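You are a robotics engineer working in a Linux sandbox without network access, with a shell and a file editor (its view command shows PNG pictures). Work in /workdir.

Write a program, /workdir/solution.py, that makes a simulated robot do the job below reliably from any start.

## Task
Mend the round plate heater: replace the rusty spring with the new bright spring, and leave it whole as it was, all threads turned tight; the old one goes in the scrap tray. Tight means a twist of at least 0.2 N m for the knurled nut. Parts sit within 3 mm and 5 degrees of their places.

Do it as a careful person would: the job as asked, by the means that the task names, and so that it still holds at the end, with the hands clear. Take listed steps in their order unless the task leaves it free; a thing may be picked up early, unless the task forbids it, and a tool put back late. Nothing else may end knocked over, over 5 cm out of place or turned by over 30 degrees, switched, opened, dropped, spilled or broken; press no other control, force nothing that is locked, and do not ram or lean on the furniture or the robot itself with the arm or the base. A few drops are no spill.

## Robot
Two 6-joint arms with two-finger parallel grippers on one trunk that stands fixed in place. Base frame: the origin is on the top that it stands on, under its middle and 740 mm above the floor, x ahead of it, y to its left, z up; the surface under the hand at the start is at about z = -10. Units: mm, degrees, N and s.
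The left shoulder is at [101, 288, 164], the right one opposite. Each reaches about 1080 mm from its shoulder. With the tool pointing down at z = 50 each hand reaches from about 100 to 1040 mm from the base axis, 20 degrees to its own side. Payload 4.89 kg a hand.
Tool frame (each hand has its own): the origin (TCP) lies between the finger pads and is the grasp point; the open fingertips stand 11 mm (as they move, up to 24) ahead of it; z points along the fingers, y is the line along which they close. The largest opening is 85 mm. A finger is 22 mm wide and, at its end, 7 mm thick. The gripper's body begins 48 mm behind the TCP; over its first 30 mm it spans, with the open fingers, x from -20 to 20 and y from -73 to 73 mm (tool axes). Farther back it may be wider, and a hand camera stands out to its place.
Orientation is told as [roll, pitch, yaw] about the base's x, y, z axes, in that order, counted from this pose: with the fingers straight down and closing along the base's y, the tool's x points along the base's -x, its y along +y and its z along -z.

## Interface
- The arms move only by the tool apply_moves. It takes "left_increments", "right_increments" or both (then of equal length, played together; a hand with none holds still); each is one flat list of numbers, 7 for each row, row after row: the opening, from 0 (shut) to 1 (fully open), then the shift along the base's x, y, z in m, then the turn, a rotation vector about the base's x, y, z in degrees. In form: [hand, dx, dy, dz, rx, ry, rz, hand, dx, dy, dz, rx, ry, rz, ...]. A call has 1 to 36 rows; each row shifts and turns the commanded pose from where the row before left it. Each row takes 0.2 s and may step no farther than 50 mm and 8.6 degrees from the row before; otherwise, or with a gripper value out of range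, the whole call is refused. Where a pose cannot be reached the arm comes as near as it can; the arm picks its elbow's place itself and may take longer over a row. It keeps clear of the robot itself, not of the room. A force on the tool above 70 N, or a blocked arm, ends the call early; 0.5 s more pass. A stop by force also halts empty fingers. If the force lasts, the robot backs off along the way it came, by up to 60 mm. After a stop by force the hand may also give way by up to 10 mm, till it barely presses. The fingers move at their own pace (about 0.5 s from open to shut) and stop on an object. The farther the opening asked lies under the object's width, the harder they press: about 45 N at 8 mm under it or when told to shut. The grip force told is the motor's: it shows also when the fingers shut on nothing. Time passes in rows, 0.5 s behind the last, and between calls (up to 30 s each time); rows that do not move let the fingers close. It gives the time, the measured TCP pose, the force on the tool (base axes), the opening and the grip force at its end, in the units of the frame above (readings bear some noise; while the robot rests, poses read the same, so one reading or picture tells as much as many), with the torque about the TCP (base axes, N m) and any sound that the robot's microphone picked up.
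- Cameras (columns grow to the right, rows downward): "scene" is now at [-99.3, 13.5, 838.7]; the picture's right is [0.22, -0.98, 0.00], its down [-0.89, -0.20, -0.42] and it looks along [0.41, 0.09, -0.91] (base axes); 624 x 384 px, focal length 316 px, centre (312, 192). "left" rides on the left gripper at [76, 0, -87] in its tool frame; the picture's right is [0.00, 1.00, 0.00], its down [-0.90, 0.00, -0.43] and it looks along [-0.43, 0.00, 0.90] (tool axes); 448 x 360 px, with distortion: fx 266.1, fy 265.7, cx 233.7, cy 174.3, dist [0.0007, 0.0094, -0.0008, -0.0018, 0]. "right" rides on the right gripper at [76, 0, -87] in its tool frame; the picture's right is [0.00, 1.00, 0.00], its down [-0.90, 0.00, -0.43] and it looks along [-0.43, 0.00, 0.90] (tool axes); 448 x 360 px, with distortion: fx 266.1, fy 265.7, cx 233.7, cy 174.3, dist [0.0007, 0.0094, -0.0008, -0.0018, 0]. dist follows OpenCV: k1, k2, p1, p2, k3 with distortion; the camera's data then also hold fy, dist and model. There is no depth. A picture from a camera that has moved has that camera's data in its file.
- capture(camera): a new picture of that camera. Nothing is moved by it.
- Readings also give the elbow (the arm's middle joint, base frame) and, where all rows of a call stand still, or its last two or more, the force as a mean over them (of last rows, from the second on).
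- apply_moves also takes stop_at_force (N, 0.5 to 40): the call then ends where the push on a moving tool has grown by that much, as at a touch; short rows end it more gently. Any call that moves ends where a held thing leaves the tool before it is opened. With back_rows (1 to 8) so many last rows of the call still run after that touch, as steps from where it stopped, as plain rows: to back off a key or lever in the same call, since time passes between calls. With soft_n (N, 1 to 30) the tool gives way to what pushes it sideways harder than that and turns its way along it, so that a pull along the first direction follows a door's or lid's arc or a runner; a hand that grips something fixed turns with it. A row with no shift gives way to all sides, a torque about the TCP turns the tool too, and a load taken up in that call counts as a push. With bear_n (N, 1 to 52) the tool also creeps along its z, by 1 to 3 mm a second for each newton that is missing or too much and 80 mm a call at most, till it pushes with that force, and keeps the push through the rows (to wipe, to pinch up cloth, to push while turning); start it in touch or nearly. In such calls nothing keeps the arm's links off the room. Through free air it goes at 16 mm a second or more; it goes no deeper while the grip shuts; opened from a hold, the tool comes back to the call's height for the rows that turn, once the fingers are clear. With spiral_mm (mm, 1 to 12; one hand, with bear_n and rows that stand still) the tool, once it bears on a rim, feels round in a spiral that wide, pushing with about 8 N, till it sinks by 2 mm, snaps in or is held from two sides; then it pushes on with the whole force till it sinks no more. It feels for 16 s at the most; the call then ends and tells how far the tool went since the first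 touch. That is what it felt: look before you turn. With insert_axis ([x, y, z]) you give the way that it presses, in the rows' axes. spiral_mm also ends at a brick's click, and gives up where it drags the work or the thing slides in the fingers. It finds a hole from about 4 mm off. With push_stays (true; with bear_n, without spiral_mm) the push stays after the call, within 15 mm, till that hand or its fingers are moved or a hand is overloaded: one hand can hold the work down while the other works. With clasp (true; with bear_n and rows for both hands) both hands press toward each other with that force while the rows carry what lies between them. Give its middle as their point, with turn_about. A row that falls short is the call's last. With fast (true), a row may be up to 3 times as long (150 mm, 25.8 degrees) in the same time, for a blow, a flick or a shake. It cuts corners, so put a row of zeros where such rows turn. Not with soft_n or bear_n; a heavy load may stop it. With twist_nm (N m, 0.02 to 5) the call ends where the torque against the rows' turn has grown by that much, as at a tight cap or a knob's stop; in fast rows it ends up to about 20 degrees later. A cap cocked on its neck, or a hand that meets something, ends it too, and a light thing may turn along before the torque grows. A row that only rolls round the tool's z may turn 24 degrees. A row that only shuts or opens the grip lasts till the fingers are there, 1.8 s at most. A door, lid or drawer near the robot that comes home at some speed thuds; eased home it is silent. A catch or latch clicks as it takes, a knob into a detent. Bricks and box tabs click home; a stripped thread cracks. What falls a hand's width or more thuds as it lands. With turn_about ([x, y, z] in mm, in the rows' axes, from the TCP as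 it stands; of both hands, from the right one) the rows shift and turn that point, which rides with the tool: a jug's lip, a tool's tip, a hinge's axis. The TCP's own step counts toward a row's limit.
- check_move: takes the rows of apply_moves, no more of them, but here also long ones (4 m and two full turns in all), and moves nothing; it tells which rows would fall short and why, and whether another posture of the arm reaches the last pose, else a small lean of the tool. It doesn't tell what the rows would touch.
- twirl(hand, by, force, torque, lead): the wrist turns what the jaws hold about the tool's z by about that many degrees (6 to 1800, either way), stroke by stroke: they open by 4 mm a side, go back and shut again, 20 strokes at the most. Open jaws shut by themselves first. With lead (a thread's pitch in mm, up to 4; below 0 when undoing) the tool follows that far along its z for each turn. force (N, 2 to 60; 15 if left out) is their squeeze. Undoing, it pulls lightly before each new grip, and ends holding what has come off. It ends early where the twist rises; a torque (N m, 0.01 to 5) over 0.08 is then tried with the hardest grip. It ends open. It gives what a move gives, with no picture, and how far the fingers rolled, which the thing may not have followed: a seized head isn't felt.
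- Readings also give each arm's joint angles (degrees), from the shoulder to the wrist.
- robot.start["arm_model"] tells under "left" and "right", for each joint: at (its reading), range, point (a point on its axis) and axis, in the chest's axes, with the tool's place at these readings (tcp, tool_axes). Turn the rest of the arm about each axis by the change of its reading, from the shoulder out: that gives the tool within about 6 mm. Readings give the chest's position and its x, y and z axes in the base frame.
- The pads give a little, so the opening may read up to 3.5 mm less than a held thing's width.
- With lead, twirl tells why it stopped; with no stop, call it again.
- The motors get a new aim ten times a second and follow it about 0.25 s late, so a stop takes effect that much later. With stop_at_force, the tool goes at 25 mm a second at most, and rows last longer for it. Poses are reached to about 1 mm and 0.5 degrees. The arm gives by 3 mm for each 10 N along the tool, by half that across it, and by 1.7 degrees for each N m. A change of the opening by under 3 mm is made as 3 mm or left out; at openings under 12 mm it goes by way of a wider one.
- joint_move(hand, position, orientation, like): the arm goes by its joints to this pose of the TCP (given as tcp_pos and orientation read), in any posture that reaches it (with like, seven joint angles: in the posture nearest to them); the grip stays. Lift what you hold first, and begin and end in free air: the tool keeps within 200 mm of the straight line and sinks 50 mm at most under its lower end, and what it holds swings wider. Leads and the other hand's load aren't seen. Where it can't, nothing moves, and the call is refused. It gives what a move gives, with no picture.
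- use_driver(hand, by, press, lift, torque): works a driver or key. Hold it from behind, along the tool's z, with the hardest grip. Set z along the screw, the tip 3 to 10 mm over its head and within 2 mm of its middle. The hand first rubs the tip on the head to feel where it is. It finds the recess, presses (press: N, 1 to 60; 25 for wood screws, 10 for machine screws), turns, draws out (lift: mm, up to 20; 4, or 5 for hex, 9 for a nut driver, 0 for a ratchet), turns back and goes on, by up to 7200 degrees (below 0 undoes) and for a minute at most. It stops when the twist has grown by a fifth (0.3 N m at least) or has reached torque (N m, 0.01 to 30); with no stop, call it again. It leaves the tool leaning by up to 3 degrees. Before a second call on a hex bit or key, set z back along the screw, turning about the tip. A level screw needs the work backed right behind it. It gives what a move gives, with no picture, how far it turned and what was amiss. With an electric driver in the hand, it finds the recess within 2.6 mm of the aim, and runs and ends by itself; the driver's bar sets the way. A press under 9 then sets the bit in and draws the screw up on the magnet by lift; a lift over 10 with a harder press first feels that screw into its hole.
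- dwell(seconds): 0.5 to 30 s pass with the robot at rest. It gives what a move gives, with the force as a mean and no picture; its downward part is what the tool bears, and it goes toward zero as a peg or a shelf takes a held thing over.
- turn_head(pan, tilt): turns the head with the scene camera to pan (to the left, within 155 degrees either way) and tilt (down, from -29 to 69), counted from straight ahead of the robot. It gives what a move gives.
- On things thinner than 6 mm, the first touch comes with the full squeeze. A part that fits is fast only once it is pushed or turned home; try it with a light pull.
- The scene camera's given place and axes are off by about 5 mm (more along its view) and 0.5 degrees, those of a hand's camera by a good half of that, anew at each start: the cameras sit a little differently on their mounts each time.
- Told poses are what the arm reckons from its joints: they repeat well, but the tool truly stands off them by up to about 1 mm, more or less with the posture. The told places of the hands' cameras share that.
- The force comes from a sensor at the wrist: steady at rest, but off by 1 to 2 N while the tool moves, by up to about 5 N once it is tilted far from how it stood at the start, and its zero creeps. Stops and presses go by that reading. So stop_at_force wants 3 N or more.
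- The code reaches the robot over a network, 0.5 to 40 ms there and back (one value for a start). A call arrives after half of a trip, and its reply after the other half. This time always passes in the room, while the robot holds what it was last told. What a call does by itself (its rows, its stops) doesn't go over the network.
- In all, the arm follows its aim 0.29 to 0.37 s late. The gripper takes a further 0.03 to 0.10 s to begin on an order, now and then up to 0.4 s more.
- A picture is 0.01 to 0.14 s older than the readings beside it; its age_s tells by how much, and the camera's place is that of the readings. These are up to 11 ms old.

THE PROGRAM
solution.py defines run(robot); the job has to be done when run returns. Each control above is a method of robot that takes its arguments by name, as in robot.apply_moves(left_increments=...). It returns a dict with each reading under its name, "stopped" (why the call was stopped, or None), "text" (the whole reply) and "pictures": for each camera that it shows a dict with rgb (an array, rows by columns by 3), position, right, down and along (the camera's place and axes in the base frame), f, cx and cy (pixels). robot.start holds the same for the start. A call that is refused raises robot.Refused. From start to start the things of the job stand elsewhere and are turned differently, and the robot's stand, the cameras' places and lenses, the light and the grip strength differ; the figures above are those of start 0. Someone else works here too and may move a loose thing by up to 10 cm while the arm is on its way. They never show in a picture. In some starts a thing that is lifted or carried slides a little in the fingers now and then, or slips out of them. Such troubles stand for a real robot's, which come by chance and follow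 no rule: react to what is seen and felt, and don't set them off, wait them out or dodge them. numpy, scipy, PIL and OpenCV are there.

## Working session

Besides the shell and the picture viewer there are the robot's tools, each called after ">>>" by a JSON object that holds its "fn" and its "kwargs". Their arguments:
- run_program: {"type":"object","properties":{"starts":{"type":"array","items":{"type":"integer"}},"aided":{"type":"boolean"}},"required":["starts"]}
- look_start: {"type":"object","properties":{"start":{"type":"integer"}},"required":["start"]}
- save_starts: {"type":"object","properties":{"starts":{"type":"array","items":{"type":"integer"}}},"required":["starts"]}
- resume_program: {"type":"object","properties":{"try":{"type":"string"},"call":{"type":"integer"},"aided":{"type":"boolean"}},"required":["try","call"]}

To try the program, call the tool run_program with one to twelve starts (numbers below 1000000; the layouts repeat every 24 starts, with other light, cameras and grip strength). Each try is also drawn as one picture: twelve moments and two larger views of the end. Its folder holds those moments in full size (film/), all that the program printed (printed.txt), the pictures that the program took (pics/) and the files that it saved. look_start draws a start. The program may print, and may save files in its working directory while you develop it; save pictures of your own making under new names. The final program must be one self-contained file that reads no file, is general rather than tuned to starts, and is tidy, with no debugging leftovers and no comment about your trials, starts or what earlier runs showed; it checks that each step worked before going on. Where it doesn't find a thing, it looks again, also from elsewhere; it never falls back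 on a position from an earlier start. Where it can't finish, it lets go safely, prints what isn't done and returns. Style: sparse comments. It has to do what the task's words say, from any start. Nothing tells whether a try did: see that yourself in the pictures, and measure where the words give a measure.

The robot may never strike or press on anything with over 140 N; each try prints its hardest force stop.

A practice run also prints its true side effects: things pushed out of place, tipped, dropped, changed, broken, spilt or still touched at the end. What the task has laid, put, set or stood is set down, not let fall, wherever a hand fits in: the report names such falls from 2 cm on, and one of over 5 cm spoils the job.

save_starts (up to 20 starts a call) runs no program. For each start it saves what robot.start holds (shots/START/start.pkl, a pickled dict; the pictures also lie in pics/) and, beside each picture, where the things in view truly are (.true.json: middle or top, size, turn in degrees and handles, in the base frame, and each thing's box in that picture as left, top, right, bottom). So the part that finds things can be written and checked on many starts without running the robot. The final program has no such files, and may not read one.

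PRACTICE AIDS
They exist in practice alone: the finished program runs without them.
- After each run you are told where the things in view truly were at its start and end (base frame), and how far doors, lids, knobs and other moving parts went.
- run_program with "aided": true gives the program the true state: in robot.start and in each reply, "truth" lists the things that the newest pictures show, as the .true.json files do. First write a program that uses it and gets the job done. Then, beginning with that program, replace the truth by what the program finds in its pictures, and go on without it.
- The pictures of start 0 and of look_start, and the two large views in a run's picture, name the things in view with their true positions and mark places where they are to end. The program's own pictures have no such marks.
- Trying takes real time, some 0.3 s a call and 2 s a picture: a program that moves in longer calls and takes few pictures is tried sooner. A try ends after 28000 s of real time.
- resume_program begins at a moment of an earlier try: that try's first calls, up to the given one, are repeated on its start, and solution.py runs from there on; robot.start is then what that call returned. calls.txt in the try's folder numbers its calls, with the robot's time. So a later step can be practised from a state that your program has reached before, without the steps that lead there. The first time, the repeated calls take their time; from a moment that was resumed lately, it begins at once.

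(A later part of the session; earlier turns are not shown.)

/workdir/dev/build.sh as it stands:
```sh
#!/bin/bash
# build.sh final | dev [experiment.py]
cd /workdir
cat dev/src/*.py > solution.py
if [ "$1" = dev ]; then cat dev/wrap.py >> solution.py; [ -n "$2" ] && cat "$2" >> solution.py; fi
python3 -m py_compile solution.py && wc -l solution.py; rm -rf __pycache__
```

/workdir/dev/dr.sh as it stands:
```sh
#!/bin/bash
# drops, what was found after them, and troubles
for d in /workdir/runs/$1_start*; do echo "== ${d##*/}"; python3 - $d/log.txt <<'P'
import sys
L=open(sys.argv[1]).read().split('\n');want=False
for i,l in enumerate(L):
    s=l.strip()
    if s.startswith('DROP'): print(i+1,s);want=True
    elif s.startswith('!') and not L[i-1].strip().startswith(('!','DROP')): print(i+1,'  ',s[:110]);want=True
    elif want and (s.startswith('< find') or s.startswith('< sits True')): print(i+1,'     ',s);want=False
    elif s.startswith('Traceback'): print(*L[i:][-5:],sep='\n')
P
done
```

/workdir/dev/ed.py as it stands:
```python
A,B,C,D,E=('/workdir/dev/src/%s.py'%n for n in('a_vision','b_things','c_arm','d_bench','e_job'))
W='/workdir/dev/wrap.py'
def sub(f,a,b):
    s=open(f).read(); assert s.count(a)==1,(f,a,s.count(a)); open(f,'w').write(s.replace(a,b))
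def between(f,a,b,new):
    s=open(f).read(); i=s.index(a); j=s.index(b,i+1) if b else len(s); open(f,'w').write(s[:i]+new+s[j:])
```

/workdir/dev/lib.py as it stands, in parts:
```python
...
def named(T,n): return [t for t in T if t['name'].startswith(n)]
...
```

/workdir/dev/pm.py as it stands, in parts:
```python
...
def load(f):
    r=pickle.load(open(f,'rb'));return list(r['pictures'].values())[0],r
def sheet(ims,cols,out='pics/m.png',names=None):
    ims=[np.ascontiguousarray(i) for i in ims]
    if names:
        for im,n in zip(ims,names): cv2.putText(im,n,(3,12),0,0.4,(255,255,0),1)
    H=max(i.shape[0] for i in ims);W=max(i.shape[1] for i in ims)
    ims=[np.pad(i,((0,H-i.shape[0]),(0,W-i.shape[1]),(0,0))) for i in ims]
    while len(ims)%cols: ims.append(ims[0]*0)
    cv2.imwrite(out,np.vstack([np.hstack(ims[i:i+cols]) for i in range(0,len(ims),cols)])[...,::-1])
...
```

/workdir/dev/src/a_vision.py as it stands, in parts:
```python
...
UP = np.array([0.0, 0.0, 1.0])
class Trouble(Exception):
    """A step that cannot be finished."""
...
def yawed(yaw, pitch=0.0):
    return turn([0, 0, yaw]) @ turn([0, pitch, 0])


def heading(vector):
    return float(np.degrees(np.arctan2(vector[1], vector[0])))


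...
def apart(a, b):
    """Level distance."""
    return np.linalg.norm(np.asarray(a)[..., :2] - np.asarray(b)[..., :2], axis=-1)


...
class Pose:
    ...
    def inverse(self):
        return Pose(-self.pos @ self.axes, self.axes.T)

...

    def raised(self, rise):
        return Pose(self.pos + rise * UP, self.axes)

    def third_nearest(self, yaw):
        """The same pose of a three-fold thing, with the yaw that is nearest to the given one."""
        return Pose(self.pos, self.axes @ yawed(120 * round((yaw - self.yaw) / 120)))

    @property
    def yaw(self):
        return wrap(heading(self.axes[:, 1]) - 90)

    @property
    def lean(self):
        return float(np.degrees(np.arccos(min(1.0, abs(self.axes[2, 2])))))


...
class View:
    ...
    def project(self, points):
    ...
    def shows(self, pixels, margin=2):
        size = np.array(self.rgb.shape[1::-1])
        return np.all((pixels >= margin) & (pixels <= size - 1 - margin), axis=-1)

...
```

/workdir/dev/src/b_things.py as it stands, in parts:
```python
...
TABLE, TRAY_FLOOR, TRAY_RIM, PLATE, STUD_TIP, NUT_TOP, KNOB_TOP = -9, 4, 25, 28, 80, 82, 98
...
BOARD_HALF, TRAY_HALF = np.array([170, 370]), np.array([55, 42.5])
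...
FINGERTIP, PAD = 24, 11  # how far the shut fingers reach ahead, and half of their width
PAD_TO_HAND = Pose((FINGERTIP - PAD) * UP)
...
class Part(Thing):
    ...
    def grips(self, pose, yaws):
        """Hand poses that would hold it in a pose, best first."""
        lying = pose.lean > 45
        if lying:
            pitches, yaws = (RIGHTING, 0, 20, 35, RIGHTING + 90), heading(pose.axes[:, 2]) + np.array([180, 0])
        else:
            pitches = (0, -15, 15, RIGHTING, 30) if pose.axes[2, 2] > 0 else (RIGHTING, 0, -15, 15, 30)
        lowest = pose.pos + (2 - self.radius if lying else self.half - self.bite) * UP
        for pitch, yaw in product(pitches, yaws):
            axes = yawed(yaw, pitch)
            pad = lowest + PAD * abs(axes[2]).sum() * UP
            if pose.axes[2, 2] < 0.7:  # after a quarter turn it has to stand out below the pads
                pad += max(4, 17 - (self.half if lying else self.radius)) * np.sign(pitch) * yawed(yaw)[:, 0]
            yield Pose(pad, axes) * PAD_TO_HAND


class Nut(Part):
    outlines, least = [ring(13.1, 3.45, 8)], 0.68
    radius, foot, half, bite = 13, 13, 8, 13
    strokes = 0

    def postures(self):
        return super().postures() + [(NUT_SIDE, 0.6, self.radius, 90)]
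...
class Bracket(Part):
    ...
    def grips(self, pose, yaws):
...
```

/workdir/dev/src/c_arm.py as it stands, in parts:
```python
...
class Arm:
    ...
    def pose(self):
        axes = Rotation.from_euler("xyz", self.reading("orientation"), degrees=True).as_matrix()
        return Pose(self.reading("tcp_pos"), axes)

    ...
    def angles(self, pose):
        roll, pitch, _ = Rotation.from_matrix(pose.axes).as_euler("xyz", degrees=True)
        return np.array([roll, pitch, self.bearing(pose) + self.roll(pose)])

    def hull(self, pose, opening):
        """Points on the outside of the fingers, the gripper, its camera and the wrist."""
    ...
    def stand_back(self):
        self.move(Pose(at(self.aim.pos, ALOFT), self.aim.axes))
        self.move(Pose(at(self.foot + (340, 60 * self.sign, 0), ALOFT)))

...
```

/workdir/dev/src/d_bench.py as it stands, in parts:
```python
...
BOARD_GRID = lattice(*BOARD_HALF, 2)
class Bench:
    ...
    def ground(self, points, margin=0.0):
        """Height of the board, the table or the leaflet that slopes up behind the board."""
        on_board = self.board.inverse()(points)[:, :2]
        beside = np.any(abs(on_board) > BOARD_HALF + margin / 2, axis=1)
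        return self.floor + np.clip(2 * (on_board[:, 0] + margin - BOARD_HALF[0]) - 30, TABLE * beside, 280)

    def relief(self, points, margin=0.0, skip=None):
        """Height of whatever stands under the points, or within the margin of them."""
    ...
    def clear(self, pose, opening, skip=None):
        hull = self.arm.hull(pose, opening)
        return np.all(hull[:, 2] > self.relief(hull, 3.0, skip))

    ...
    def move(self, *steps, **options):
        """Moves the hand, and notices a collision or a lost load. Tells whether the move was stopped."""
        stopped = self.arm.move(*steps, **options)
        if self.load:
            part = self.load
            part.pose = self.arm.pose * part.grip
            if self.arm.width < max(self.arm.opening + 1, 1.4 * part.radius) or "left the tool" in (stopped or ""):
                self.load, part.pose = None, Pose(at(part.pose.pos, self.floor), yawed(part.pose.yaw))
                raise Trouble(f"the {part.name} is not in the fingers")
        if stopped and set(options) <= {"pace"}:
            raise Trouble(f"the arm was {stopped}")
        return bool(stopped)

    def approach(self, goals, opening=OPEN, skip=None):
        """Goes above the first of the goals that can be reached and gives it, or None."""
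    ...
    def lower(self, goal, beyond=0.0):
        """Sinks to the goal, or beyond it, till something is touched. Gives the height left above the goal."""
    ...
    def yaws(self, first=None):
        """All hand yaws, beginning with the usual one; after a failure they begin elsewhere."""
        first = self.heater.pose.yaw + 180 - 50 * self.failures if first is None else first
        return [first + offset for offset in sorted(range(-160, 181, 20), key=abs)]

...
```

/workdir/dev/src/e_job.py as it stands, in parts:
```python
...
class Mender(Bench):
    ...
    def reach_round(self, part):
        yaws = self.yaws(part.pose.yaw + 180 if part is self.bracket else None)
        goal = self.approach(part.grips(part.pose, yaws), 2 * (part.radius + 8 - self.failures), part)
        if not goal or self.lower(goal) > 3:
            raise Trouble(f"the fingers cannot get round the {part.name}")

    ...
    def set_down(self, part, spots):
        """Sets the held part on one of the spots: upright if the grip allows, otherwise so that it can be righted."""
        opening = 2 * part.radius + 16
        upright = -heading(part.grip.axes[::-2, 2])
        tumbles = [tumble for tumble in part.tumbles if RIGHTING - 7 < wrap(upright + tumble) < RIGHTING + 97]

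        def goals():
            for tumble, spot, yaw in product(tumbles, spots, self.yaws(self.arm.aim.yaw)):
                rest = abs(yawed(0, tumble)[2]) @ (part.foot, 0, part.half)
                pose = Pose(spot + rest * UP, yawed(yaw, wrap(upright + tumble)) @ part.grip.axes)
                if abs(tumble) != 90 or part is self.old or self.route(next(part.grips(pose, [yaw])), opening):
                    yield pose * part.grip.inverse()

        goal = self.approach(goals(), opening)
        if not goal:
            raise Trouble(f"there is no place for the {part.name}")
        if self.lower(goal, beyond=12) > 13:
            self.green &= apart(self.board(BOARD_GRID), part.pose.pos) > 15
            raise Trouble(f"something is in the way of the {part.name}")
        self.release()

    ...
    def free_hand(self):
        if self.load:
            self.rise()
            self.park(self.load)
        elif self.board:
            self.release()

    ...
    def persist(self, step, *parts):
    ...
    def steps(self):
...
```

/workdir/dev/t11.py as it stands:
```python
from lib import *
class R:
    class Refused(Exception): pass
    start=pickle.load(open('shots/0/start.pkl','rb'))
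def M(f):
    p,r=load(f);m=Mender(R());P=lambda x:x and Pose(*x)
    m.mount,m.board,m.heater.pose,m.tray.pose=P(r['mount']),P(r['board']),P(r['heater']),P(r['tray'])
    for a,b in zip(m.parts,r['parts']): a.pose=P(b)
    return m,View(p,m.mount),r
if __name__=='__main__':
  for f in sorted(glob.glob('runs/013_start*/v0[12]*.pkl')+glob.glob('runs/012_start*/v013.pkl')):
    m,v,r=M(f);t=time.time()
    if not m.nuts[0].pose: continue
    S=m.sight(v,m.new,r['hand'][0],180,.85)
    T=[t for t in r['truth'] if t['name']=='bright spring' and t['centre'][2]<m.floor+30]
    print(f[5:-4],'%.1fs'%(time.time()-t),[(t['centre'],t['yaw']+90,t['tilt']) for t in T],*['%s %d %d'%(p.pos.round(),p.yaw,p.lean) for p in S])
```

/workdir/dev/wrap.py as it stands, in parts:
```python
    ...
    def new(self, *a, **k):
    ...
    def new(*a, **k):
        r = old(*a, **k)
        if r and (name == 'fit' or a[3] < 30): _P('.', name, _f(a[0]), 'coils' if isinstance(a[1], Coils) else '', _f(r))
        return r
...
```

View /workdir/runs/031_start19/pics/000_scene.png

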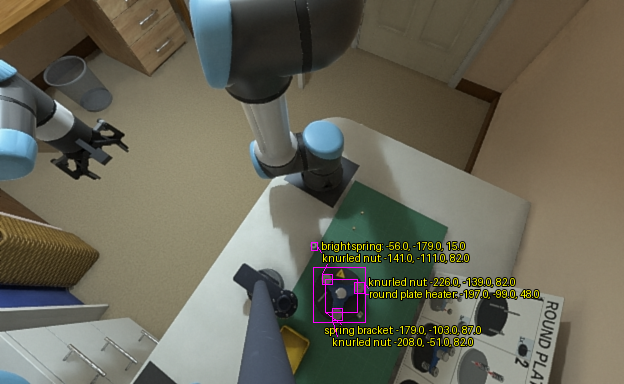

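```bash
cd /workdir && ls -d runs/*start19; cat runs/023_start19/printed.txt | head -20; grep -v '^ *\.' runs/023_start19/log.txt | cut -c1-200 | head -50; ls runs/023_start19/pics | head -30
```

```text
runs/003_start19
runs/023_start19
runs/031_start19
Stopped because the heater was not found. Not done: find the heater; find the scrap tray and the new spring; take off nut 1; take off nut 2; take off nut 3; take off the bracket; pick out the rusty spring; put the rusty spring in the scrap tray; put on the new spring; put back the bracket; screw nut 1 tight; screw nut 2 tight; screw nut 3 tight.
real 3608 s, 6329 calls, 59 pictures, 6128 refusals
> survey
 m#1 t1 (463.1 -632.5 390.0|-0.1) -> (463.7 -632.5 389.5|-0.1) F [-0.1 0.0 -0.9] T0.00,-0.02,-0.01 w85.3 
 m#2 t3 (400.2 -479.8 390.0|0.0) -> (400.2 -480.0 389.7|-0.1) F [0.3 -0.2 -0.2] T0.03,0.04,0.01 w85.3 
 m#3 t16 (230.2 -729.8 390.0|0.0) stop=10 -> (229.9 -729.9 389.9|-0.1) F [0.6 0.3 -0.2] T-0.03,0.10,0.01 w85.3 
 m#4 t17 (471.8 -47.0 390.0|-0.1) -> (471.9 -46.9 390.1|-0.1) F [0.3 0.3 0.6] T-0.03,0.05,0.00 w85.3 
 m#5 t20 (400.2 480.2 390.0|0.0) -> (400.3 479.9 390.1|-0.1) F [0.6 -0.1 0.1] T0.02,0.09,0.01 w85.3 
 > scan_room
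 < scan_room  
 > find heater
  m#10 t30 (-56.9 -360.4 150.0|-177.8) 85 -> (-57.5 -359.7 150.2|-177.7) F [-0.1 1.0 0.0] T-0.15,-0.01,0.00 w85.3 
  m#169 t38 (-181.6 -355.9 220.0|-57.8) 85 -> (-181.3 -355.7 219.9|-57.6) F [0.4 -0.4 0.1] T0.05,0.05,0.00 w85.3 
  m#270 t42 (-110.2 -203.9 220.0|-17.8) 85 -> (-110.3 -203.5 219.9|-17.6) F [0.6 0.5 0.1] T-0.07,0.07,0.00 w85.3 
  m#273 t47 (-155.8 -246.8 220.0|-177.8) 85 -> (-155.4 -246.3 219.9|-177.8) F [0.8 0.5 0.3] T-0.06,0.13,0.01 w85.3 
  m#448 t53 (-198.4 -367.5 220.0|-157.8) 85 -> (-198.4 -366.1 219.9|-157.9) F [0.5 0.0 0.4] T0.00,0.08,0.01 w85.3 
  m#515 t56 (-195.8 -248.3 220.0|-177.8) 85 -> (-195.1 -247.9 219.8|-177.8) F [0.1 -0.5 -0.2] T0.07,0.00,0.00 w85.3 
  m#588 t61 (112.2 -117.4 220.0|162.2) 85 -> (112.9 -116.6 219.7|162.3) F [0.6 0.0 0.3] T-0.01,0.08,0.01 w85.3 
  m#775 t68 (-136.6 -204.2 220.0|102.2) 85 -> (-136.2 -203.8 219.7|102.3) F [0.6 0.3 0.2] T-0.03,0.10,0.02 w85.3 
 ! find Trouble('the heater was not found')
! survey Trouble('the heater was not found')
m#1681 t92 (-136.6 -204.2 220.0|102.2) pace=25 -> (-136.4 -203.7 219.8|102.3) F [0.7 0.4 0.4] T-0.05,0.11,0.02 w85.3 
> survey
 m#1682 t93 (230.2 -729.8 390.0|0.0) -> (230.0 -729.7 389.9|-0.1) F [0.5 0.6 -0.1] T-0.07,0.07,0.01 w85.3 
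 m#1683 t94 (400.2 -479.8 390.0|0.0) -> (288.8 -644.2 390.0|-0.1) F [0.7 0.4 -0.1] T-0.05,0.08,-0.01 w85.3 
 m#1684 t99 (230.2 -729.8 390.0|0.0) stop=10 -> (230.0 -729.4 389.9|-0.1) F [0.1 0.4 -0.3] T-0.07,0.02,-0.01 w85.3 
 m#1685 t101 (-136.6 -204.2 390.0|102.2) -> (-135.8 -204.0 390.1|102.3) F [0.8 0.3 0.1] T-0.05,0.12,-0.01 w85.3 
 m#1686 t102 (400.2 480.2 390.0|0.0) -> (-114.5 -177.0 389.6|112.4) F [0.1 -0.1 0.4] T0.01,0.01,0.01 w85.3 
 > scan_room
 < scan_room  
 > find heater
  m#1759 t110 (-107.3 -251.4 150.0|-65.2) 85 -> (-107.9 -251.4 149.8|-65.4) F [0.7 0.2 0.6] T-0.03,0.11,0.02 w85.3 
  m#2002 t119 (212.8 -110.8 220.0|-65.2) 85 -> (212.5 -110.4 219.5|-65.5) F [0.6 0.2 0.6] T-0.05,0.08,0.01 w85.3 
  m#2005 t121 (224.6 -5.8 220.0|-45.2) 85 -> (224.0 -5.5 219.7|-45.6) F [1.1 -0.1 0.1] T-0.01,0.15,0.01 w85.3 
  m#2008 t124 (410.8 -311.3 220.0|-45.2) 85 -> (409.8 -311.6 219.3|-45.7) F [0.6 0.6 -0.1] T-0.09,0.09,0.02 w85.3 
  m#2085 t128 (414.2 -351.1 220.0|-85.2) 85 -> (414.2 -350.7 219.8|-85.3) F [0.4 0.9 0.6] T-0.14,0.07,0.02 w85.3 
  m#2088 t130 (397.4 -151.8 220.0|-45.2) 85 -> (398.1 -151.8 219.4|-45.4) F [0.3 0.2 0.8] T-0.05,0.04,0.01 w85.3 
  m#2091 t132 (384.0 7.6 220.0|-45.2) 85 -> (384.0 8.2 219.7|-45.5) F [-0.2 -0.2 0.2] T0.02,-0.05,0.02 w85.3 
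  m#2094 t134 (211.2 153.7 220.0|-45.2) 85 -> (211.6 153.7 219.5|-45.5) F [0.8 0.1 0.4] T-0.02,0.10,-0.01 w85.3 
  m#2131 t139 (528.0 -255.3 220.0|-45.2) 85 -> (528.3 -255.3 219.6|-45.5) F [0.3 0.5 0.3] T-0.08,0.04,0.01 w85.3 
  m#2236 t143 (556.9 -138.4 220.0|-45.2) 85 -> (557.1 -138.7 219.7|-45.5) F [0.6 0.3 0.8] T-0.04,0.07,0.02 w85.3 
  m#2239 t146 (370.6 167.1 220.0|-45.2) 85 -> (370.8 167.1 219.6|-45.5) F [0.5 -0.6 0.5] T0.09,0.05,0.02 w85.3 
  m#2242 t148 (543.5 21.0 220.0|-45.2) 85 -> (543.9 20.9 219.9|-45.5) F [0.5 0.3 0.2] T-0.07,0.06,0.01 w85.3 
  m#2245 t150 (530.1 180.5 220.0|-45.2) 85 -> (531.0 180.4 219.7|-45.5) F [0.4 0.3 0.7] T-0.05,0.05,0.01 w85.3 
 ! find Trouble('the heater was not found')
! survey Trouble('the heater was not found')
m#2247 t151 (530.1 180.5 220.0|-45.2) pace=25 -> (531.0 180.4 219.7|-45.5) F [0.1 -0.2 0.6] T0.02,0.01,0.02 w85.3 
> survey
 m#2248 t152 (230.2 -729.8 390.0|0.0) -> (229.9 -729.5 389.9|-0.1) F [0.9 0.5 -0.3] T-0.08,0.12,0.01 w85.3 
 m#2249 t154 (400.2 -479.8 390.0|0.0) -> (400.1 -479.8 390.0|-0.1) F [0.1 0.1 0.1] T-0.03,0.01,0.00 w85.3 
 m#2250 t167 (230.2 -729.8 390.0|0.0) stop=10 -> (230.1 -729.7 389.9|-0.1) F [0.4 0.6 -0.2] T-0.07,0.07,0.01 w85.3 
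 m#2251 t169 (530.1 180.5 390.0|-45.2) -> (530.0 180.5 390.1|-45.5) F [0.2 0.0 -0.1] T-0.01,0.04,0.00 w85.3 
000_left.json
000_left.png
000_right.json
000_right.png
000_scene.json
000_scene.png
007_scene.json
007_scene.png
009_scene.json
009_scene.png
013_left.json
013_left.png
1701_scene.json
1701_scene.png
173_left.json
173_left.png
1775_left.json
1775_left.png
2019_left.json
2019_left.png
2022_left.json
2022_left.png
2026_left.json
2026_left.png
2103_left.json
2103_left.png
2106_left.json
2106_left.png
2110_left.json
2110_left.png
```

```bash
cd /workdir && cat > dev/t42.py <<'E'
from t11 import *
ims=[];names=[]
for s in (3000,3003,3004,3007,3013,3021):
    best=None
    for f in sorted(glob.glob(f'runs/030_start{s}/v*.pkl'))[12:]:
        r=pickle.load(open(f,'rb'))
        if 'left' not in r['pictures'] or not r['mount']: continue
        b=Pose(*r['board']); p=r['pictures']['left']; c=b.inverse()(np.array(p['position']))
        al=np.array(p['along'])@b.axes
        hit=c+al*(-c[2]/al[2])
        sc=abs(hit[0]-170)+abs(hit[1])/3
        if best is None or sc<best[0]: best=(sc,f)
    m,v,r=M(best[1]); im=v.rgb.clip(0,255).astype(np.uint8).copy()
    for x,z,col in ((170,0,(255,0,0)),(180,-9,(255,255,0)),(200,-9,(0,255,255)),(220,-9,(255,0,255))):
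        for p in v.project(m.board([(x,y,z) for y in range(-300,300,8)])):
            if 0<=p[0]<447 and 0<=p[1]<359: im[int(p[1]),int(p[0])]=col
    ims.append(im);names.append(best[1][5:])
    print(s,m.board.pos,m.board.yaw, m.board.inverse()(m.heater.pose.pos))
sheet(ims,3,names=names)
E
python3 dev/t42.py
```

```text
3000 [323.28  12.61   0.9 ] -2.4842963786169605 [ 23.42 115.48   0.  ]
3003 [354.26  34.77   2.6 ] -7.1579554968107 [13.19 46.92  0.  ]
3004 [279.43 -34.46   3.1 ] 9.56734880768505 [33.52 -7.14  0.  ]
3007 [360.8  56.3   9.1] -2.633814600505417 [ 9.91 19.24  0.  ]
3013 [270.    11.28  -1.3 ] -6.534974443537578 [22.09 34.29  0.  ]
3021 [318.45 123.67   1.  ] -9.062305540673265 [43.9  61.37  0.  ]
```

View /workdir/pics/m.png

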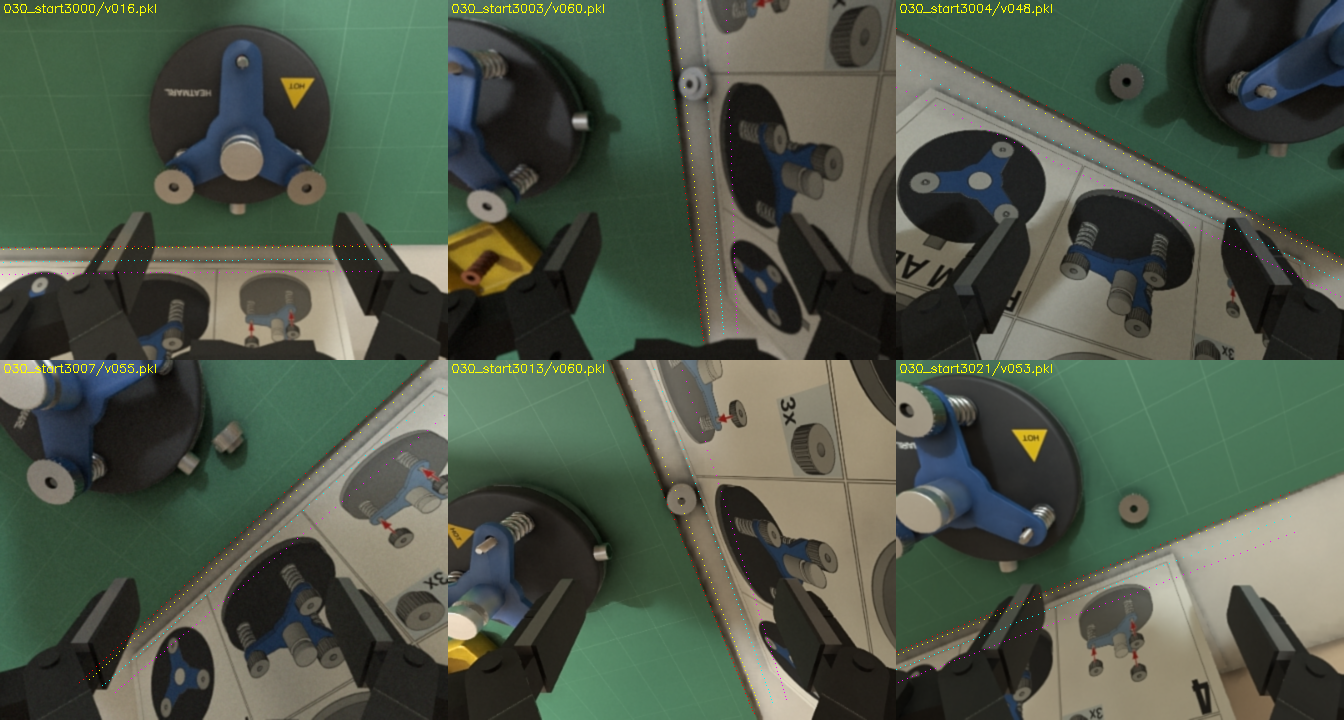

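```bash
cd /workdir && cat > dev/t43.py <<'E'
from t11 import *
sift=cv2.SIFT_create()
for s in (3003,3004,3013,3007):
    V=[]
    for f in sorted(glob.glob(f'runs/030_start{s}/v*.pkl'))[12:90]:
        r=pickle.load(open(f,'rb'))
        if 'left' not in r['pictures'] or not r['mount']: continue
        m,v,r=M(f)
        if not v.shows(v.project(m.board([(260,0,60)])))[0]: continue
        k,d=sift.detectAndCompute(cv2.cvtColor(np.ascontiguousarray(r['pictures']['left']['rgb']),cv2.COLOR_RGB2GRAY),None)
        V.append((v,k,d))
    V=V[:14];P=[]
    for (a,ka,da),(b,kb,db) in combinations(V,2):
        if np.linalg.norm(a.camera.pos-b.camera.pos)<60: continue
        for x,y in cv2.BFMatcher().knnMatch(da,db,2):
            if x.distance<.7*y.distance:
                ra=a.camera.axes@np.r_[(np.array(ka[x.queryIdx].pt)-a.centre)/a.focal,1]; rb=b.camera.axes@np.r_[(np.array(kb[x.trainIdx].pt)-b.centre)/b.focal,1]
                t,res,_,_=np.linalg.lstsq(np.c_[ra,-rb],b.camera.pos-a.camera.pos,rcond=None)
                if len(res) and res[0]<1 and t.min()>50: P.append(m.board.inverse()(a.camera.pos+t[0]*ra))
    P=np.array(P);P=P[(P[:,0]>200)&(P[:,2]>-5)&(P[:,0]<450)]
    x=least_squares(lambda c:P[:,0]-c[0]-c[1]*(P[:,2]+9),[200,.5],loss='cauchy').x
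    print(s,len(V),len(P),x,np.degrees(np.arctan(1/x[1])),P.min(0),P.max(0))
for f in ('runs/030_start3003/v060.pkl','runs/030_start3013/v060.pkl'):
    m,v,r=M(f); print([(m.board.inverse()(t['centre']),t['tilt']) for t in named(r['truth'],'knur')])
E
python3 dev/t43.py; sed -n 650,702p runs/030_start3003/log.txt | cut -c1-170
```

```text
3003 14 11 [212.72   0.31] 72.97489642638925 [229.14 -46.53  49.31] [236.58 143.1   68.74]
3004 14 159 [196.67   0.58] 59.989576648277755 [ 200.76 -144.69    5.56] [252.   137.57  86.15]
3013 14 24 [201.41   0.53] 62.23920752248235 [225.23   1.92  45.97] [245.24 137.15  73.54]
3007 8 175 [183.65   0.6 ] 59.11344208753116 [ 201.13 -141.69   20.25] [247.98 164.51 120.89]
[(array([-38.15,  52.89,  74.4 ]), 0), (array([34.07, -0.53, 74.4 ]), 0), (array([189.21,  56.25,   5.4 ]), 148)]
[(array([-29.16,  43.69,  74.3 ]), 0), (array([ 38.96, -14.94,  74.3 ]), 0), (array([184.  ,  36.91,  -0.7 ]), 0)]
   DROP knurled nut (387.9 76.6 152.4|-13.5) call 413
  ! check_heater Trouble('the knurled nut is not in the fingers')
 ! put_on Trouble('the knurled nut is not in the fingers')
! screw_on Trouble('the knurled nut is not in the fingers')
m#414 t721 (387.8 76.2 152.6|-13.5) pace=25 -> (387.9 76.6 152.3|-13.5) F [0.8 1.0 0.4] T-0.13,0.11,0.02 w0.0 
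> screw_on knurled nut
 > put_on knurled nut
  > sits knurled nut
  < sits False (387.1 76.8 2.6|19.9) true [388.0, 30.0, 77.0] 56.0/0
  > take knurled nut
   > find knurled nut
    m#416 t723 (387.1 76.8 152.6|-63.5) 85 -> (387.0 76.4 153.1|-63.6) F [0.8 0.4 0.0] T-0.03,0.12,0.00 w85.1 
    . sightings v53  [[0.50,(545.0 69.0 5.4|0.0)]]
    m#419 t726 (532.3 20.4 152.6|-103.5) 85 -> (532.6 20.1 152.5|-103.6) F [0.1 1.2 0.7] T-0.17,0.02,0.01 w85.1 
    m#422 t729 (396.5 28.9 152.6|-63.5) 85 -> (396.4 29.3 152.5|-63.7) F [1.8 0.3 -0.3] T-0.02,0.27,0.01 w85.1 
    m#425 t731 (423.7 26.0 222.6|-63.5) 85 -> (423.5 26.1 222.6|-63.7) F [0.2 1.1 -0.6] T-0.15,0.04,0.01 w85.1 
    . sightings v56  [[0.26,(541.9 67.2 9.1|0.0)]]
    m#428 t734 (531.3 19.6 152.6|-103.5) 85 -> (531.4 19.7 152.0|-103.5) F [-0.1 0.4 -0.1] T-0.07,-0.02,0.01 w85.1 
    m#431 t736 (393.5 33.9 152.6|-63.5) 85 -> (393.7 34.5 152.5|-63.5 L0.4) F [0.8 1.6 0.6] T-0.21,0.13,0.02 w85.1 
    m#434 t739 (443.7 184.8 222.6|-63.5) 85 -> (443.3 184.5 222.4|-63.5 L0.4) F [0.3 0.2 0.0] T-0.02,0.03,0.02 w85.1 
    . sightings v59  [[0.68,(543.2 68.3 8.5|0.0)]]
    . sightings v59  [[0.31,(365.9 66.1 76.6|0.0)]]
    m#437 t742 (531.6 21.7 152.6|-103.5) 85 -> (531.4 21.3 152.2|-103.6) F [0.2 1.1 1.0] T-0.15,0.04,0.02 w85.1 
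    m#440 t744 (390.2 21.3 152.6|-63.5) 85 -> (390.1 21.7 152.7|-63.4 L0.4) F [1.2 1.2 0.7] T-0.17,0.17,0.01 w85.1 
    m#443 t746 (388.5 7.9 152.6|-63.5) 85 -> (388.1 7.8 152.7|-63.5 L0.4) F [1.0 0.2 0.1] T-0.02,0.15,0.02 w85.1 
    m#446 t749 (265.0 46.0 222.6|-63.5) 85 -> (265.1 45.9 222.9|-63.5 L0.4) F [1.4 0.6 0.2] T-0.07,0.21,0.00 w85.1 
    . sightings v63  [[0.77,(280.7 -73.5 14.6|0.0)]]
    m#449 t752 (303.0 -119.3 152.6|-63.5) 85 -> (302.7 -119.3 152.7|-63.5) F [0.8 0.5 0.6] T-0.06,0.11,0.01 w85.1 
    m#452 t754 (403.5 32.9 152.6|-63.5) 85 -> (403.8 33.2 152.5|-63.5) F [0.2 0.2 0.1] T-0.03,0.02,0.01 w85.1 
    m#455 t756 (416.5 29.9 152.6|-63.5) 85 -> (416.8 30.5 152.6|-63.5) F [0.8 0.4 1.2] T-0.04,0.13,0.00 w85.1 
    m#458 t759 (284.9 204.7 222.6|-63.5) 85 -> (285.3 204.4 222.0|-63.5) F [1.8 0.5 0.7] T-0.04,0.26,0.01 w85.1 
    . sightings v67  [[0.27,(337.2 61.7 38.6|0.0)]]
    . sightings v67  [[0.31,(326.2 77.7 58.6|0.0)]]
    . sightings v67  [[0.36,(322.2 90.7 78.6|0.0)]]
    . sightings v67  [[0.29,(378.4 64.9 76.6|0.0)]]
    m#461 t762 (402.7 20.1 152.6|-63.5) 85 -> (402.7 19.6 152.1|-63.5) F [-0.6 -0.1 0.8] T0.01,-0.09,0.01 w85.1 
    m#464 t765 (403.8 -132.7 222.6|-63.5) 85 -> (403.8 -132.9 222.7|-63.5) F [-0.1 0.8 1.0] T-0.10,0.01,0.01 w85.1 
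    m#467 t768 (245.0 -112.8 222.6|-63.5) 85 -> (245.0 -112.4 222.6|-63.5) F [1.2 0.5 0.4] T-0.06,0.17,0.01 w85.1 
    . sightings v70  [[0.70,(280.2 -64.3 14.6|0.0)]]
    m#487 t774 (271.8 -244.4 152.6|16.5) 85 -> (271.3 -244.6 152.3|16.6 L0.4) F [0.3 1.4 1.3] T-0.19,0.05,0.01 w85.1 
    m#490 t778 (303.5 -110.0 152.6|-63.5) 85 -> (303.3 -109.7 152.4|-63.6 L0.4) F [0.6 0.5 0.6] T-0.06,0.07,0.01 w85.1 
    m#493 t782 (463.6 343.6 222.6|-63.5) 85 -> (463.2 343.5 223.1|-63.6) F [0.7 0.3 0.5] T-0.04,0.09,0.00 w85.1 
    m#496 t786 (106.2 65.9 222.6|-63.5) 85 -> (106.1 66.3 222.7|-63.5 L0.4) F [0.5 1.2 0.6] T-0.16,0.09,0.01 w85.1 
    m#499 t790 (304.8 363.5 222.6|-63.5) 85 -> (304.8 363.9 222.0|-63.6) F [0.0 0.0 0.5] T0.00,-0.01,0.02 w85.1 
    m#502 t794 (126.1 224.7 222.6|-63.5) 85 -> (125.9 224.7 222.6|-63.6 L0.4) F [0.8 1.3 0.6] T-0.17,0.11,-0.01 w85.1 
    m#505 t797 (86.3 -92.8 222.6|-63.5) 85 -> (86.0 -92.9 222.9|-63.6 L0.4) F [0.1 0.2 0.8] T-0.03,0.03,0.01 w85.1 
    m#509 t803 (383.8 -291.5 222.6|-63.5) 85 -> (383.4 -291.6 223.0|-63.6) F [0.3 2.1 0.4] T-0.30,0.05,0.00 w85.1 
    m#594 t810 (321.5 -200.1 222.6|-143.5) 85 -> (321.0 -199.9 222.9|-143.6) F [-0.1 0.5 0.5] T-0.05,-0.01,0.01 w85.1 
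    m#614 t817 (275.6 -247.2 152.6|16.5) 85 -> (274.9 -247.0 152.7|16.7) F [1.0 0.8 0.8] T-0.11,0.16,0.01 w85.1 
    m#703 t825 (265.9 376.1 222.6|176.5) 85 -> (265.9 375.5 222.3|176.3 L0.4) F [0.5 0.4 0.6] T-0.06,0.07,0.01 w85.1 
    m#770 t836 (12.8 -144.2 222.6|-63.5) 85 -> (12.5 -144.2 223.1|-63.9) F [0.8 0.4 1.2] T-0.05,0.12,0.01 w85.1 
   ! find Trouble('the knurled nut was not found')
  ! take Trouble('the knurled nut was not found')
```

```bash
cd /workdir && cp -r dev/src dev/src_030 && cd dev && python3 - <<'E'
from ed import *
sub(B,'''    @property
    def top(self):''','''    @property
    def held_by_ends(self):
        return abs(self.grip.axes[1, 2]) > 0.9

    @property
    def top(self):''')
sub(B,'''            yield Pose(pad, axes) * PAD_TO_HAND

''','''            yield Pose(pad, axes) * PAD_TO_HAND

    def end_grips(self):
        """Hand poses that would take it by its ends, should it lie along a wall."""
        for pitch, side in product((0, 20, -20), (90, -90) if self.lying else ()):
            axes = yawed(heading(self.pose.axes[:, 2]) + side, pitch)
            yield Pose(self.pose.pos + (2 - self.radius + PAD * abs(axes[2]).sum()) * UP, axes) * PAD_TO_HAND

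''')
sub(D,'''        return self.floor + np.clip(2 * (on_board[:, 0] + margin - BOARD_HALF[0]) - 30, TABLE * beside, 280)
''','''        behind = on_board[:, 0] + margin - BOARD_HALF[0]
        return self.floor + np.where(behind > 32, np.minimum(2 * behind - 30, 280), TABLE * beside)
''')
sub(D,'''            if self.arm.width < max(self.arm.opening + 1, 1.4 * part.radius) or "left the tool" in (stopped or ""):
''','''            least = max(self.arm.opening + 1, 1.4 * (part.half if part.held_by_ends else part.radius))
            if self.arm.width < least or "left the tool" in (stopped or ""):
''')
sub(E,'''        goal = self.approach(part.grips(part.pose, yaws), 2 * (part.radius + 8 - self.failures), part)
''','''        play = 8 - self.failures
        goal = (self.approach(part.grips(part.pose, yaws), 2 * (part.radius + play), part)
                or self.approach(part.end_grips(), 2 * (part.half + play), part))
''')
sub(E,'''        upright = -heading(part.grip.axes[::-2, 2])
''','''        upright = 90 if part.held_by_ends else -heading(part.grip.axes[::-2, 2])
''')
E
cd .. && cat > dev/t44.py <<'E'
from t11 import *
for f,i in [('runs/030_start3000/v031.pkl',None),('runs/030_start3007/v068.pkl',None),('runs/030_start3013/v065.pkl',None)]:
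    m,v,r=M(f)
    for p in m.parts:
        if p.lying or m.board.inverse()(p.pose.pos)[0]>170:
            if not p.lying: p.pose.pos[2]=m.floor-1
            print(f,p.name,m.board.inverse()(p.pose.pos),apart(p.pose.pos,m.heater.pose.pos))
            for play in (7,6,5,4):
                print(play,[(round(g.yaw),round(g.lean)) for g in p.grips(p.pose,m.yaws()) if m.clear(g,2*(p.radius+play),p)],[(round(g.yaw),round(g.lean)) for g in p.end_grips() if m.clear(g,2*(p.half+play),p)])
E
python3 dev/t44.py
```

```text
runs/030_start3000/v031.pkl spring [-52.03  55.97   9.25] 96.18934417903502
7 [] [(-156, 0), (24, 0), (-156, 20), (24, 20), (-156, 20), (24, 20)]
6 [] [(-156, 0), (24, 0), (-156, 20), (24, 20), (-156, 20), (24, 20)]
5 [] [(-156, 0), (24, 0), (-156, 20), (24, 20), (-156, 20), (24, 20)]
4 [] [(-156, 0), (24, 0), (-156, 20), (24, 20), (-156, 20), (24, 20)]
runs/030_start3007/v068.pkl knurled nut [99.34 59.86 13.  ] 98.21761459817219
7 [] []
6 [] []
5 [] []
4 [] []
runs/030_start3013/v065.pkl knurled nut [184.07  37.83  -1.  ] 162.02342023145633
7 [] []
6 [] []
5 [] []
4 [] []
```

```bash
cd /workdir && cat > dev/t44.py <<'E'
from t11 import *
for f in ['runs/030_start3007/v068.pkl','runs/030_start3013/v065.pkl']:
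    m,v,r=M(f)
    for p in m.parts:
        if p.lying or m.board.inverse()(p.pose.pos)[0]>170:
            if not p.lying: p.pose.pos[2]=m.floor-1
            print(f,p.name,m.board.inverse()(p.pose.pos),m.heater.pose.inverse()(p.pose.pos),heading((m.heater.pose.inverse()*p.pose).axes[:,2]))
            play=7;out=[]
            for g,o in [(g,2*(p.radius+play)) for g in p.grips(p.pose,m.yaws())]+[(g,2*(p.half+play)) for g in p.end_grips()]:
                h=m.arm.hull(g,o);d=m.relief(h,3.,p)-h[:,2]
                out.append(((d>0).sum(),o,round(g.yaw),round(m.arm.angles(g)[1]),g.inverse()(h[d.argmax()]),m.board.inverse()(h[d.argmax()]),round(d.max())))
            for o in sorted(out,key=lambda o:o[0])[:8]: print(*o)
E
python3 dev/t44.py
```

```text
runs/030_start3007/v068.pkl knurled nut [99.34 59.86 13.  ] [-92.04 -34.28  13.  ] -7.368881421851034
2 40 -6 20 [-11.   -25.33 -24.  ] [92.76 34.87  9.52] 12
6 40 -6 0 [-11.   -25.33 -24.  ] [86.87 35.21  2.  ] 26
6 40 174 0 [ 11.    25.33 -24.  ] [86.87 35.21  2.  ] 26
6 30 -96 20 [ 11.   -20.33 -24.  ] [78.65 54.49  2.  ] 26
6 30 84 20 [  0.    20.33 -24.  ] [78.82 57.29  5.76] 22
6 30 -96 -20 [  0.   -20.33 -24.  ] [78.82 57.29  5.76] 22
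6 30 84 -20 [-11.    20.33 -24.  ] [78.65 54.49  2.  ] 26
10 40 174 20 [ 11.  20. -24.] [82.62 40.81  2.  ] 26
runs/030_start3013/v065.pkl knurled nut [184.07  37.83  -1.  ] [-158.93  -31.51   -1.  ] 0.0
4 40 -16 -15 [ 11.  28. -24.] [202.18  63.07  -0.31] 41
4 40 4 -15 [ 11. -28. -24.] [202.22  12.6   -0.31] 41
4 40 4 -25 [ 11. -28. -24.] [203.35  12.8    3.3 ] 39
4 40 -176 30 [-11.  28. -24.] [203.75  12.87   5.  ] 38
4 40 164 30 [-11. -28. -24.] [203.71  62.81   5.  ] 38
13 40 -16 -25 [ 11.  28. -24.] [203.31  62.88   3.3 ] 39
14 40 -156 30 [-11.  28. -24.] [211.1   21.11   5.  ] 53
14 40 144 30 [-11. -28. -24.] [211.07  54.58   5.  ] 53
```

```bash
cd /workdir/dev && python3 - <<'E'
from ed import *
between(E,'    def reach_round','    def lift','''    def reach_round(self, part):
        yaws = self.yaws(part.pose.yaw + 180 if part is self.bracket else None)
        ways = [(list(part.grips(part.pose, yaws)), part.radius), (list(part.end_grips()), part.half)]
        for aside, (grips, half) in product((0, 4, -4), ways):
            goals = (Pose(aside * yawed(grip.yaw)[:, 0]) * grip for grip in grips)
            goal = self.approach(goals, 2 * (half + 8 - self.failures), part)
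            if goal:
                break
        if not goal or self.lower(goal) > 3:
            raise Trouble(f"the fingers cannot get round the {part.name}")

''')
E
cd ..; for s in 3000 3007 3013 3003; do grep -n DROP runs/030_start$s/log.txt | tail -1; n=$(grep -n DROP runs/030_start$s/log.txt | tail -1 | cut -d: -f1); head -n $n runs/030_start$s/log.txt | grep -o 'v[0-9][0-9]*' | tail -1; head -n $n runs/030_start$s/log.txt | grep -c '^< screw_on' ; done; cat dev/x2.py | tail -12 | cut -c1-200
```

```text
264:  DROP rusty spring (273.4 99.3 150.7|-3.2) call 179
v20
0
662:   DROP knurled nut (403.3 112.3 159.5|0.8) call 422
v52
2
709:   DROP knurled nut (310.0 38.5 148.3|-16.7) call 453
v54
2
650:   DROP knurled nut (387.9 76.6 152.4|-13.5) call 413
v52
2
    for height in (10, 30, 40, 20, 35, 0, 45, 25, 15, 40):
        a.move(16)
        for k in range(14):
            held = a.aim
            if not a.move(held.raised(4), pace=1, stop_at_force=5): break
            a.move(held); s = a.move(Pose(pos, yawed(held.yaw + 20)))
            print('%.2f' % a.reading('ft_torque')[2], end=' ')
        print('free after', k, end=' ')
        if a.move(a.aim.raised(height), pace=5, stop_at_force=8): print('STUCK')
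        tell(); a.move(34); a.move(Pose(a.aim.pos, home.axes)); n = tell(); print()
        if apart(n['centre'], pos) > 3: break
        a.move(home, pace=5, stop_at_force=5)
```

```bash
cd /workdir && cat > dev/mkres2.py <<'E'
# mkres2.py run_folder:snapshot:first_step ... -> experiment that goes on from the nearest snapshot
import sys,pickle,numpy as np
P=lambda x:'None' if not x else 'Pose(%s, np.array(%s))'%(x[0].tolist(),x[1].tolist())
print('_SNAPS = [')
for a in sys.argv[1:]:
    d,n,k,x,y=a.split(':'); r=pickle.load(open('runs/%s/v%03d.pkl'%(d,int(n)),'rb'))
    h=r['heater']; old=int(np.argmax([np.linalg.norm((p[0]-h[0])[:2]) for p in r['parts'][4:7]]))
    print(' ((%s,%s), %s, %d, [%s], [%s]),'%(x,y,k,old,', '.join(P(r[k]) for k in('mount','board','heater','tray','bias')),', '.join(map(P,r['parts']))))
print(''']
def _experiment(robot):
    m = Mender(robot); _M[0] = m
    _, k, old, a, parts = min(_SNAPS, key=lambda s: apart(s[0], m.arm.pose.pos))
    m.mount, m.board, m.heater.pose, m.tray.pose, m.bias = a
    for p, q in zip(m.parts, parts): p.pose = q
    m.green[:] = True; m.green[:, :] &= apart(m.board(BOARD_GRID), m.heater.pose.pos) < 180
    m.old = m.springs[old]; m.old.name, m.old.rusty, m.new.seat = "rusty spring", True, m.old.seat
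    for n in m.nuts: n.strokes = 7
    step = m.steps()[k]
    try: m.persist(*step[1:]); print('done', step[0])
    except Trouble as t: print('trouble', t)
    m.free_hand(); m.arm.stand_back()
''')
E
python3 dev/mkres2.py 030_start3000:21:7:273:99 030_start3007:53:12:403:112 030_start3013:55:12:310:38 030_start3003:53:12:388:77 > dev/x2.py; dev/build.sh dev dev/x2.py; grep -c . runs/030_start3000/calls.txt; sed -n 178,181p runs/030_start3000/calls.txt | cut -c1-100
```

```text
1206 solution.py
234
178 365.3 s apply_moves
179 366.4 s apply_moves
180 367.2 s apply_moves
181 367.3 s check_move
```

>>> {"fn": "resume_program", "kwargs": {"try": "030_start3000", "call": 180, "aided": true}}

```text
start 3000: the program ran to its end; ended at 445 s after 64 calls; force stops 0; side effects: none; picture: runs/032_start3000/film.png
truly, at the start (base frame, mm): round plate heater middle [357.0, 126.0, 41.0], turned -93.0 degrees; bright spring middle [195.0, 55.0, 18.0], turned -30.0 degrees; spring bracket middle [339.0, 127.0, 81.0], turned -93.0 degrees; knurled nut middle [300.0, 130.0, 76.0], turned -93.0 degrees; knurled nut middle [376.0, 80.0, 76.0], turned -93.0 degrees; knurled nut middle [381.0, 170.0, 76.0], turned -93.0 degrees; scrap tray top [171.0, -29.0, 6.0], turned -176.0 degrees; leaflet middle [618.0, 20.0, 125.0], turned -94.0 degrees; green project board middle [325.0, 13.0, 4.0], turned -92.0 degrees
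truly, at the end (base frame, mm): round plate heater middle [356.0, 127.0, 41.0], turned -93.0 degrees; bright spring middle [195.0, 56.0, 18.0], turned -30.0 degrees; bright spring middle [375.0, 81.0, 46.0], turned -93.0 degrees; bright spring middle [380.0, 172.0, 46.0], turned -94.0 degrees; spring bracket middle [304.0, -92.0, 21.0], turned -93.0 degrees; knurled nut middle [230.0, 102.0, 10.0], turned 95.0 degrees; knurled nut middle [370.0, 0.0, 10.0], turned 95.0 degrees; knurled nut middle [403.0, 240.0, 10.0], turned 81.0 degrees; rusty spring middle [171.0, -29.0, 15.0], turned -143.0 degrees; scrap tray top [171.0, -28.0, 6.0], turned -176.0 degrees
done put the rusty spring in the scrap tray
real 103 s, 64 calls, 14 pictures, 0 refusals
```

>>> {"fn": "resume_program", "kwargs": {"try": "030_start3007", "call": 423, "aided": true}}

```text
start 3007: the program ran to its end; ended at 946 s after 112 calls; force stops 0; side effects: none; picture: runs/033_start3007/film.png
truly, at the start (base frame, mm): round plate heater middle [378.0, 75.0, 48.0], turned -88.0 degrees; bright spring middle [258.0, 128.0, 25.0], turned 72.0 degrees; bright spring middle [401.0, 31.0, 53.0], turned -88.0 degrees; bright spring middle [398.0, 121.0, 53.0], turned -88.0 degrees; spring bracket middle [360.0, 74.0, 88.0], turned -88.0 degrees; knurled nut middle [321.0, 73.0, 83.0], turned -88.0 degrees; knurled nut middle [401.0, 31.0, 83.0], turned -88.0 degrees; knurled nut middle [398.0, 121.0, 83.0], turned -88.0 degrees; scrap tray top [251.0, -128.0, 13.0], turned -93.0 degrees; leaflet middle [646.0, 37.0, 132.0], turned -92.0 degrees; scrap tray middle [251.0, -128.0, 21.0], turned -93.0 degrees; green project board middle [360.0, 57.0, 11.0], turned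 -93.0 degrees
truly, at the end (base frame, mm): round plate heater middle [376.0, 75.0, 48.0], turned -89.0 degrees; bright spring middle [398.0, 31.0, 53.0], turned -89.0 degrees; bright spring middle [396.0, 121.0, 53.0], turned -89.0 degrees; spring bracket middle [359.0, 75.0, 88.0], turned -88.0 degrees; knurled nut middle [319.0, 74.0, 83.0], turned 117.0 degrees; knurled nut middle [398.0, 31.0, 83.0], turned 71.0 degrees; knurled nut middle [396.0, 121.0, 83.0], turned -66.0 degrees; rusty spring middle [252.0, -129.0, 29.0], turned -88.0 degrees; scrap tray top [251.0, -128.0, 13.0], turned -93.0 degrees; box of coloured card middle [-35.0, -722.0, 39.0], turned 177.0 degrees
done screw nut 3 tight
real 384 s, 112 calls, 12 pictures, 0 refusals
```

>>> {"fn": "resume_program", "kwargs": {"try": "030_start3013", "call": 454, "aided": true}}

```text
start 3013: the program ran to its end; ended at 918 s after 71 calls; force stops 0; side effects: none; picture: runs/034_start3013/film.png
truly, at the start (base frame, mm): round plate heater middle [301.0, 41.0, 39.0], turned -106.0 degrees; bright spring middle [117.0, 87.0, 15.0], turned -128.0 degrees; spring bracket middle [284.0, 46.0, 78.0], turned -106.0 degrees; knurled nut middle [247.0, 57.0, 73.0], turned -106.0 degrees; knurled nut middle [309.0, -8.0, 73.0], turned -106.0 degrees; knurled nut middle [334.0, 78.0, 73.0], turned -106.0 degrees; scrap tray top [132.0, -59.0, 3.0], turned 88.0 degrees; leaflet middle [565.0, -34.0, 123.0], turned -94.0 degrees
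truly, at the end (base frame, mm): round plate heater middle [300.0, 42.0, 39.0], turned -106.0 degrees; bright spring middle [307.0, -7.0, 43.0], turned -106.0 degrees; bright spring middle [334.0, 78.0, 43.0], turned -106.0 degrees; spring bracket middle [283.0, 48.0, 78.0], turned -106.0 degrees; knurled nut middle [245.0, 58.0, 73.0], turned 139.0 degrees; knurled nut middle [308.0, -7.0, 73.0], turned 50.0 degrees; knurled nut middle [333.0, 79.0, 73.0], turned 5.0 degrees; rusty spring middle [130.0, -59.0, 19.0], turned -106.0 degrees; scrap tray top [132.0, -59.0, 3.0], turned 88.0 degrees
done screw nut 3 tight
real 256 s, 71 calls, 10 pictures, 0 refusals
```

>>> {"fn": "resume_program", "kwargs": {"try": "030_start3003", "call": 414, "aided": true}}

```text
start 3003: the program ran to its end; ended at 1402 s after 2104 calls; force stops 0; side effects: none; picture: runs/035_start3003/film.png
truly, at the start (base frame, mm): round plate heater middle [381.0, 79.0, 43.0], turned -103.0 degrees; bright spring middle [259.0, 85.0, 19.0], turned 151.0 degrees; bright spring middle [411.0, 118.0, 47.0], turned -103.0 degrees; spring bracket middle [363.0, 83.0, 82.0], turned -103.0 degrees; knurled nut middle [325.0, 92.0, 77.0], turned -103.0 degrees; knurled nut middle [391.0, 30.0, 77.0], turned -103.0 degrees; knurled nut middle [411.0, 118.0, 77.0], turned -103.0 degrees; scrap tray top [279.0, -65.0, 7.0], turned 11.0 degrees; leaflet middle [649.0, -3.0, 127.0], turned -95.0 degrees; green project board middle [355.0, 35.0, 6.0], turned -97.0 degrees; scrap tray middle [279.0, -65.0, 16.0], turned 11.0 degrees
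truly, at the end (base frame, mm): round plate heater middle [378.0, 79.0, 43.0], turned -103.0 degrees; spring bracket middle [360.0, 83.0, 82.0], turned -103.0 degrees; knurled nut middle [323.0, 92.0, 77.0], turned 77.0 degrees; knurled nut middle [388.0, 30.0, 77.0], turned 56.0 degrees; knurled nut middle [549.0, 67.0, 8.0], turned 118.0 degrees; rusty spring middle [279.0, -65.0, 23.0], turned -103.0 degrees; scrap tray top [279.0, -65.0, 7.0], turned 11.0 degrees
trouble the knurled nut was not found
real 1180 s, 2091 calls, 137 pictures, 1660 refusals
```

```bash
cd /workdir; ls runs | tail -6; for r in 032 033 034; do dev/dr.sh $r; done; grep -v '^ *m#' runs/035_start3003/log.txt | head -24 | cut -c1-160; diff -r dev/src dev/src_030 | grep -c '^[<>]'
```

```text
030_start3023
031_start19
032_start3000
033_start3007
034_start3013
035_start3003
== 032_start3000
23    ! lift Trouble('the rusty spring is not in the fingers')
33       < find  (272.9 -21.0 10.2|108.0 L90.0) true [274.0, -21.0, 11.0] -159.0/90
== 033_start3007
16    ! lift Trouble('the fingers cannot get round the knurled nut')
30       < find  (465.3 112.1 22.1|174.0 L90.0) true [464.0, 112.0, 21.0] 84.0/90
== 034_start3013
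17    ! lift Trouble('the fingers cannot get round the knurled nut')
33       < find  (457.2 28.0 -2.3|0.0) true [457.0, 27.0, -2.0] 15.0/0
> screw_on knurled nut
 > put_on knurled nut
  > sits knurled nut
  < sits False (387.1 76.8 2.6|19.9)
  > take knurled nut
   > find knurled nut
    . sightings v1  [[0.40,(551.2 67.2 1.6|0.0)]]
    . sightings v4  [[0.64,(545.7 69.6 1.6|0.0)]]
    . sightings v7  [[0.68,(545.2 67.2 1.6|0.0)]]
    . sightings v11  [[0.33,(423.2 24.7 38.6|0.0)]]
    . sightings v11  [[0.31,(403.2 29.7 58.6|0.0)]]
    . sightings v11  [[0.41,(388.2 29.7 78.6|0.0)]]
    . sightings v14  [[0.27,(321.2 95.7 78.6|0.0)]]
   ! find Trouble('the knurled nut was not found')
  ! take Trouble('the knurled nut was not found')
 ! put_on Trouble('the knurled nut was not found')
! screw_on Trouble('the knurled nut was not found')
> screw_on knurled nut
 > put_on knurled nut
  > sits knurled nut
  < sits False (387.1 76.8 2.6|19.9) true [388.0, 30.0, 77.0] 56.0/0
  > take knurled nut
   > find knurled nut
    . sightings v27  [[0.34,(546.1 65.8 1.6|0.0)]]
25
```

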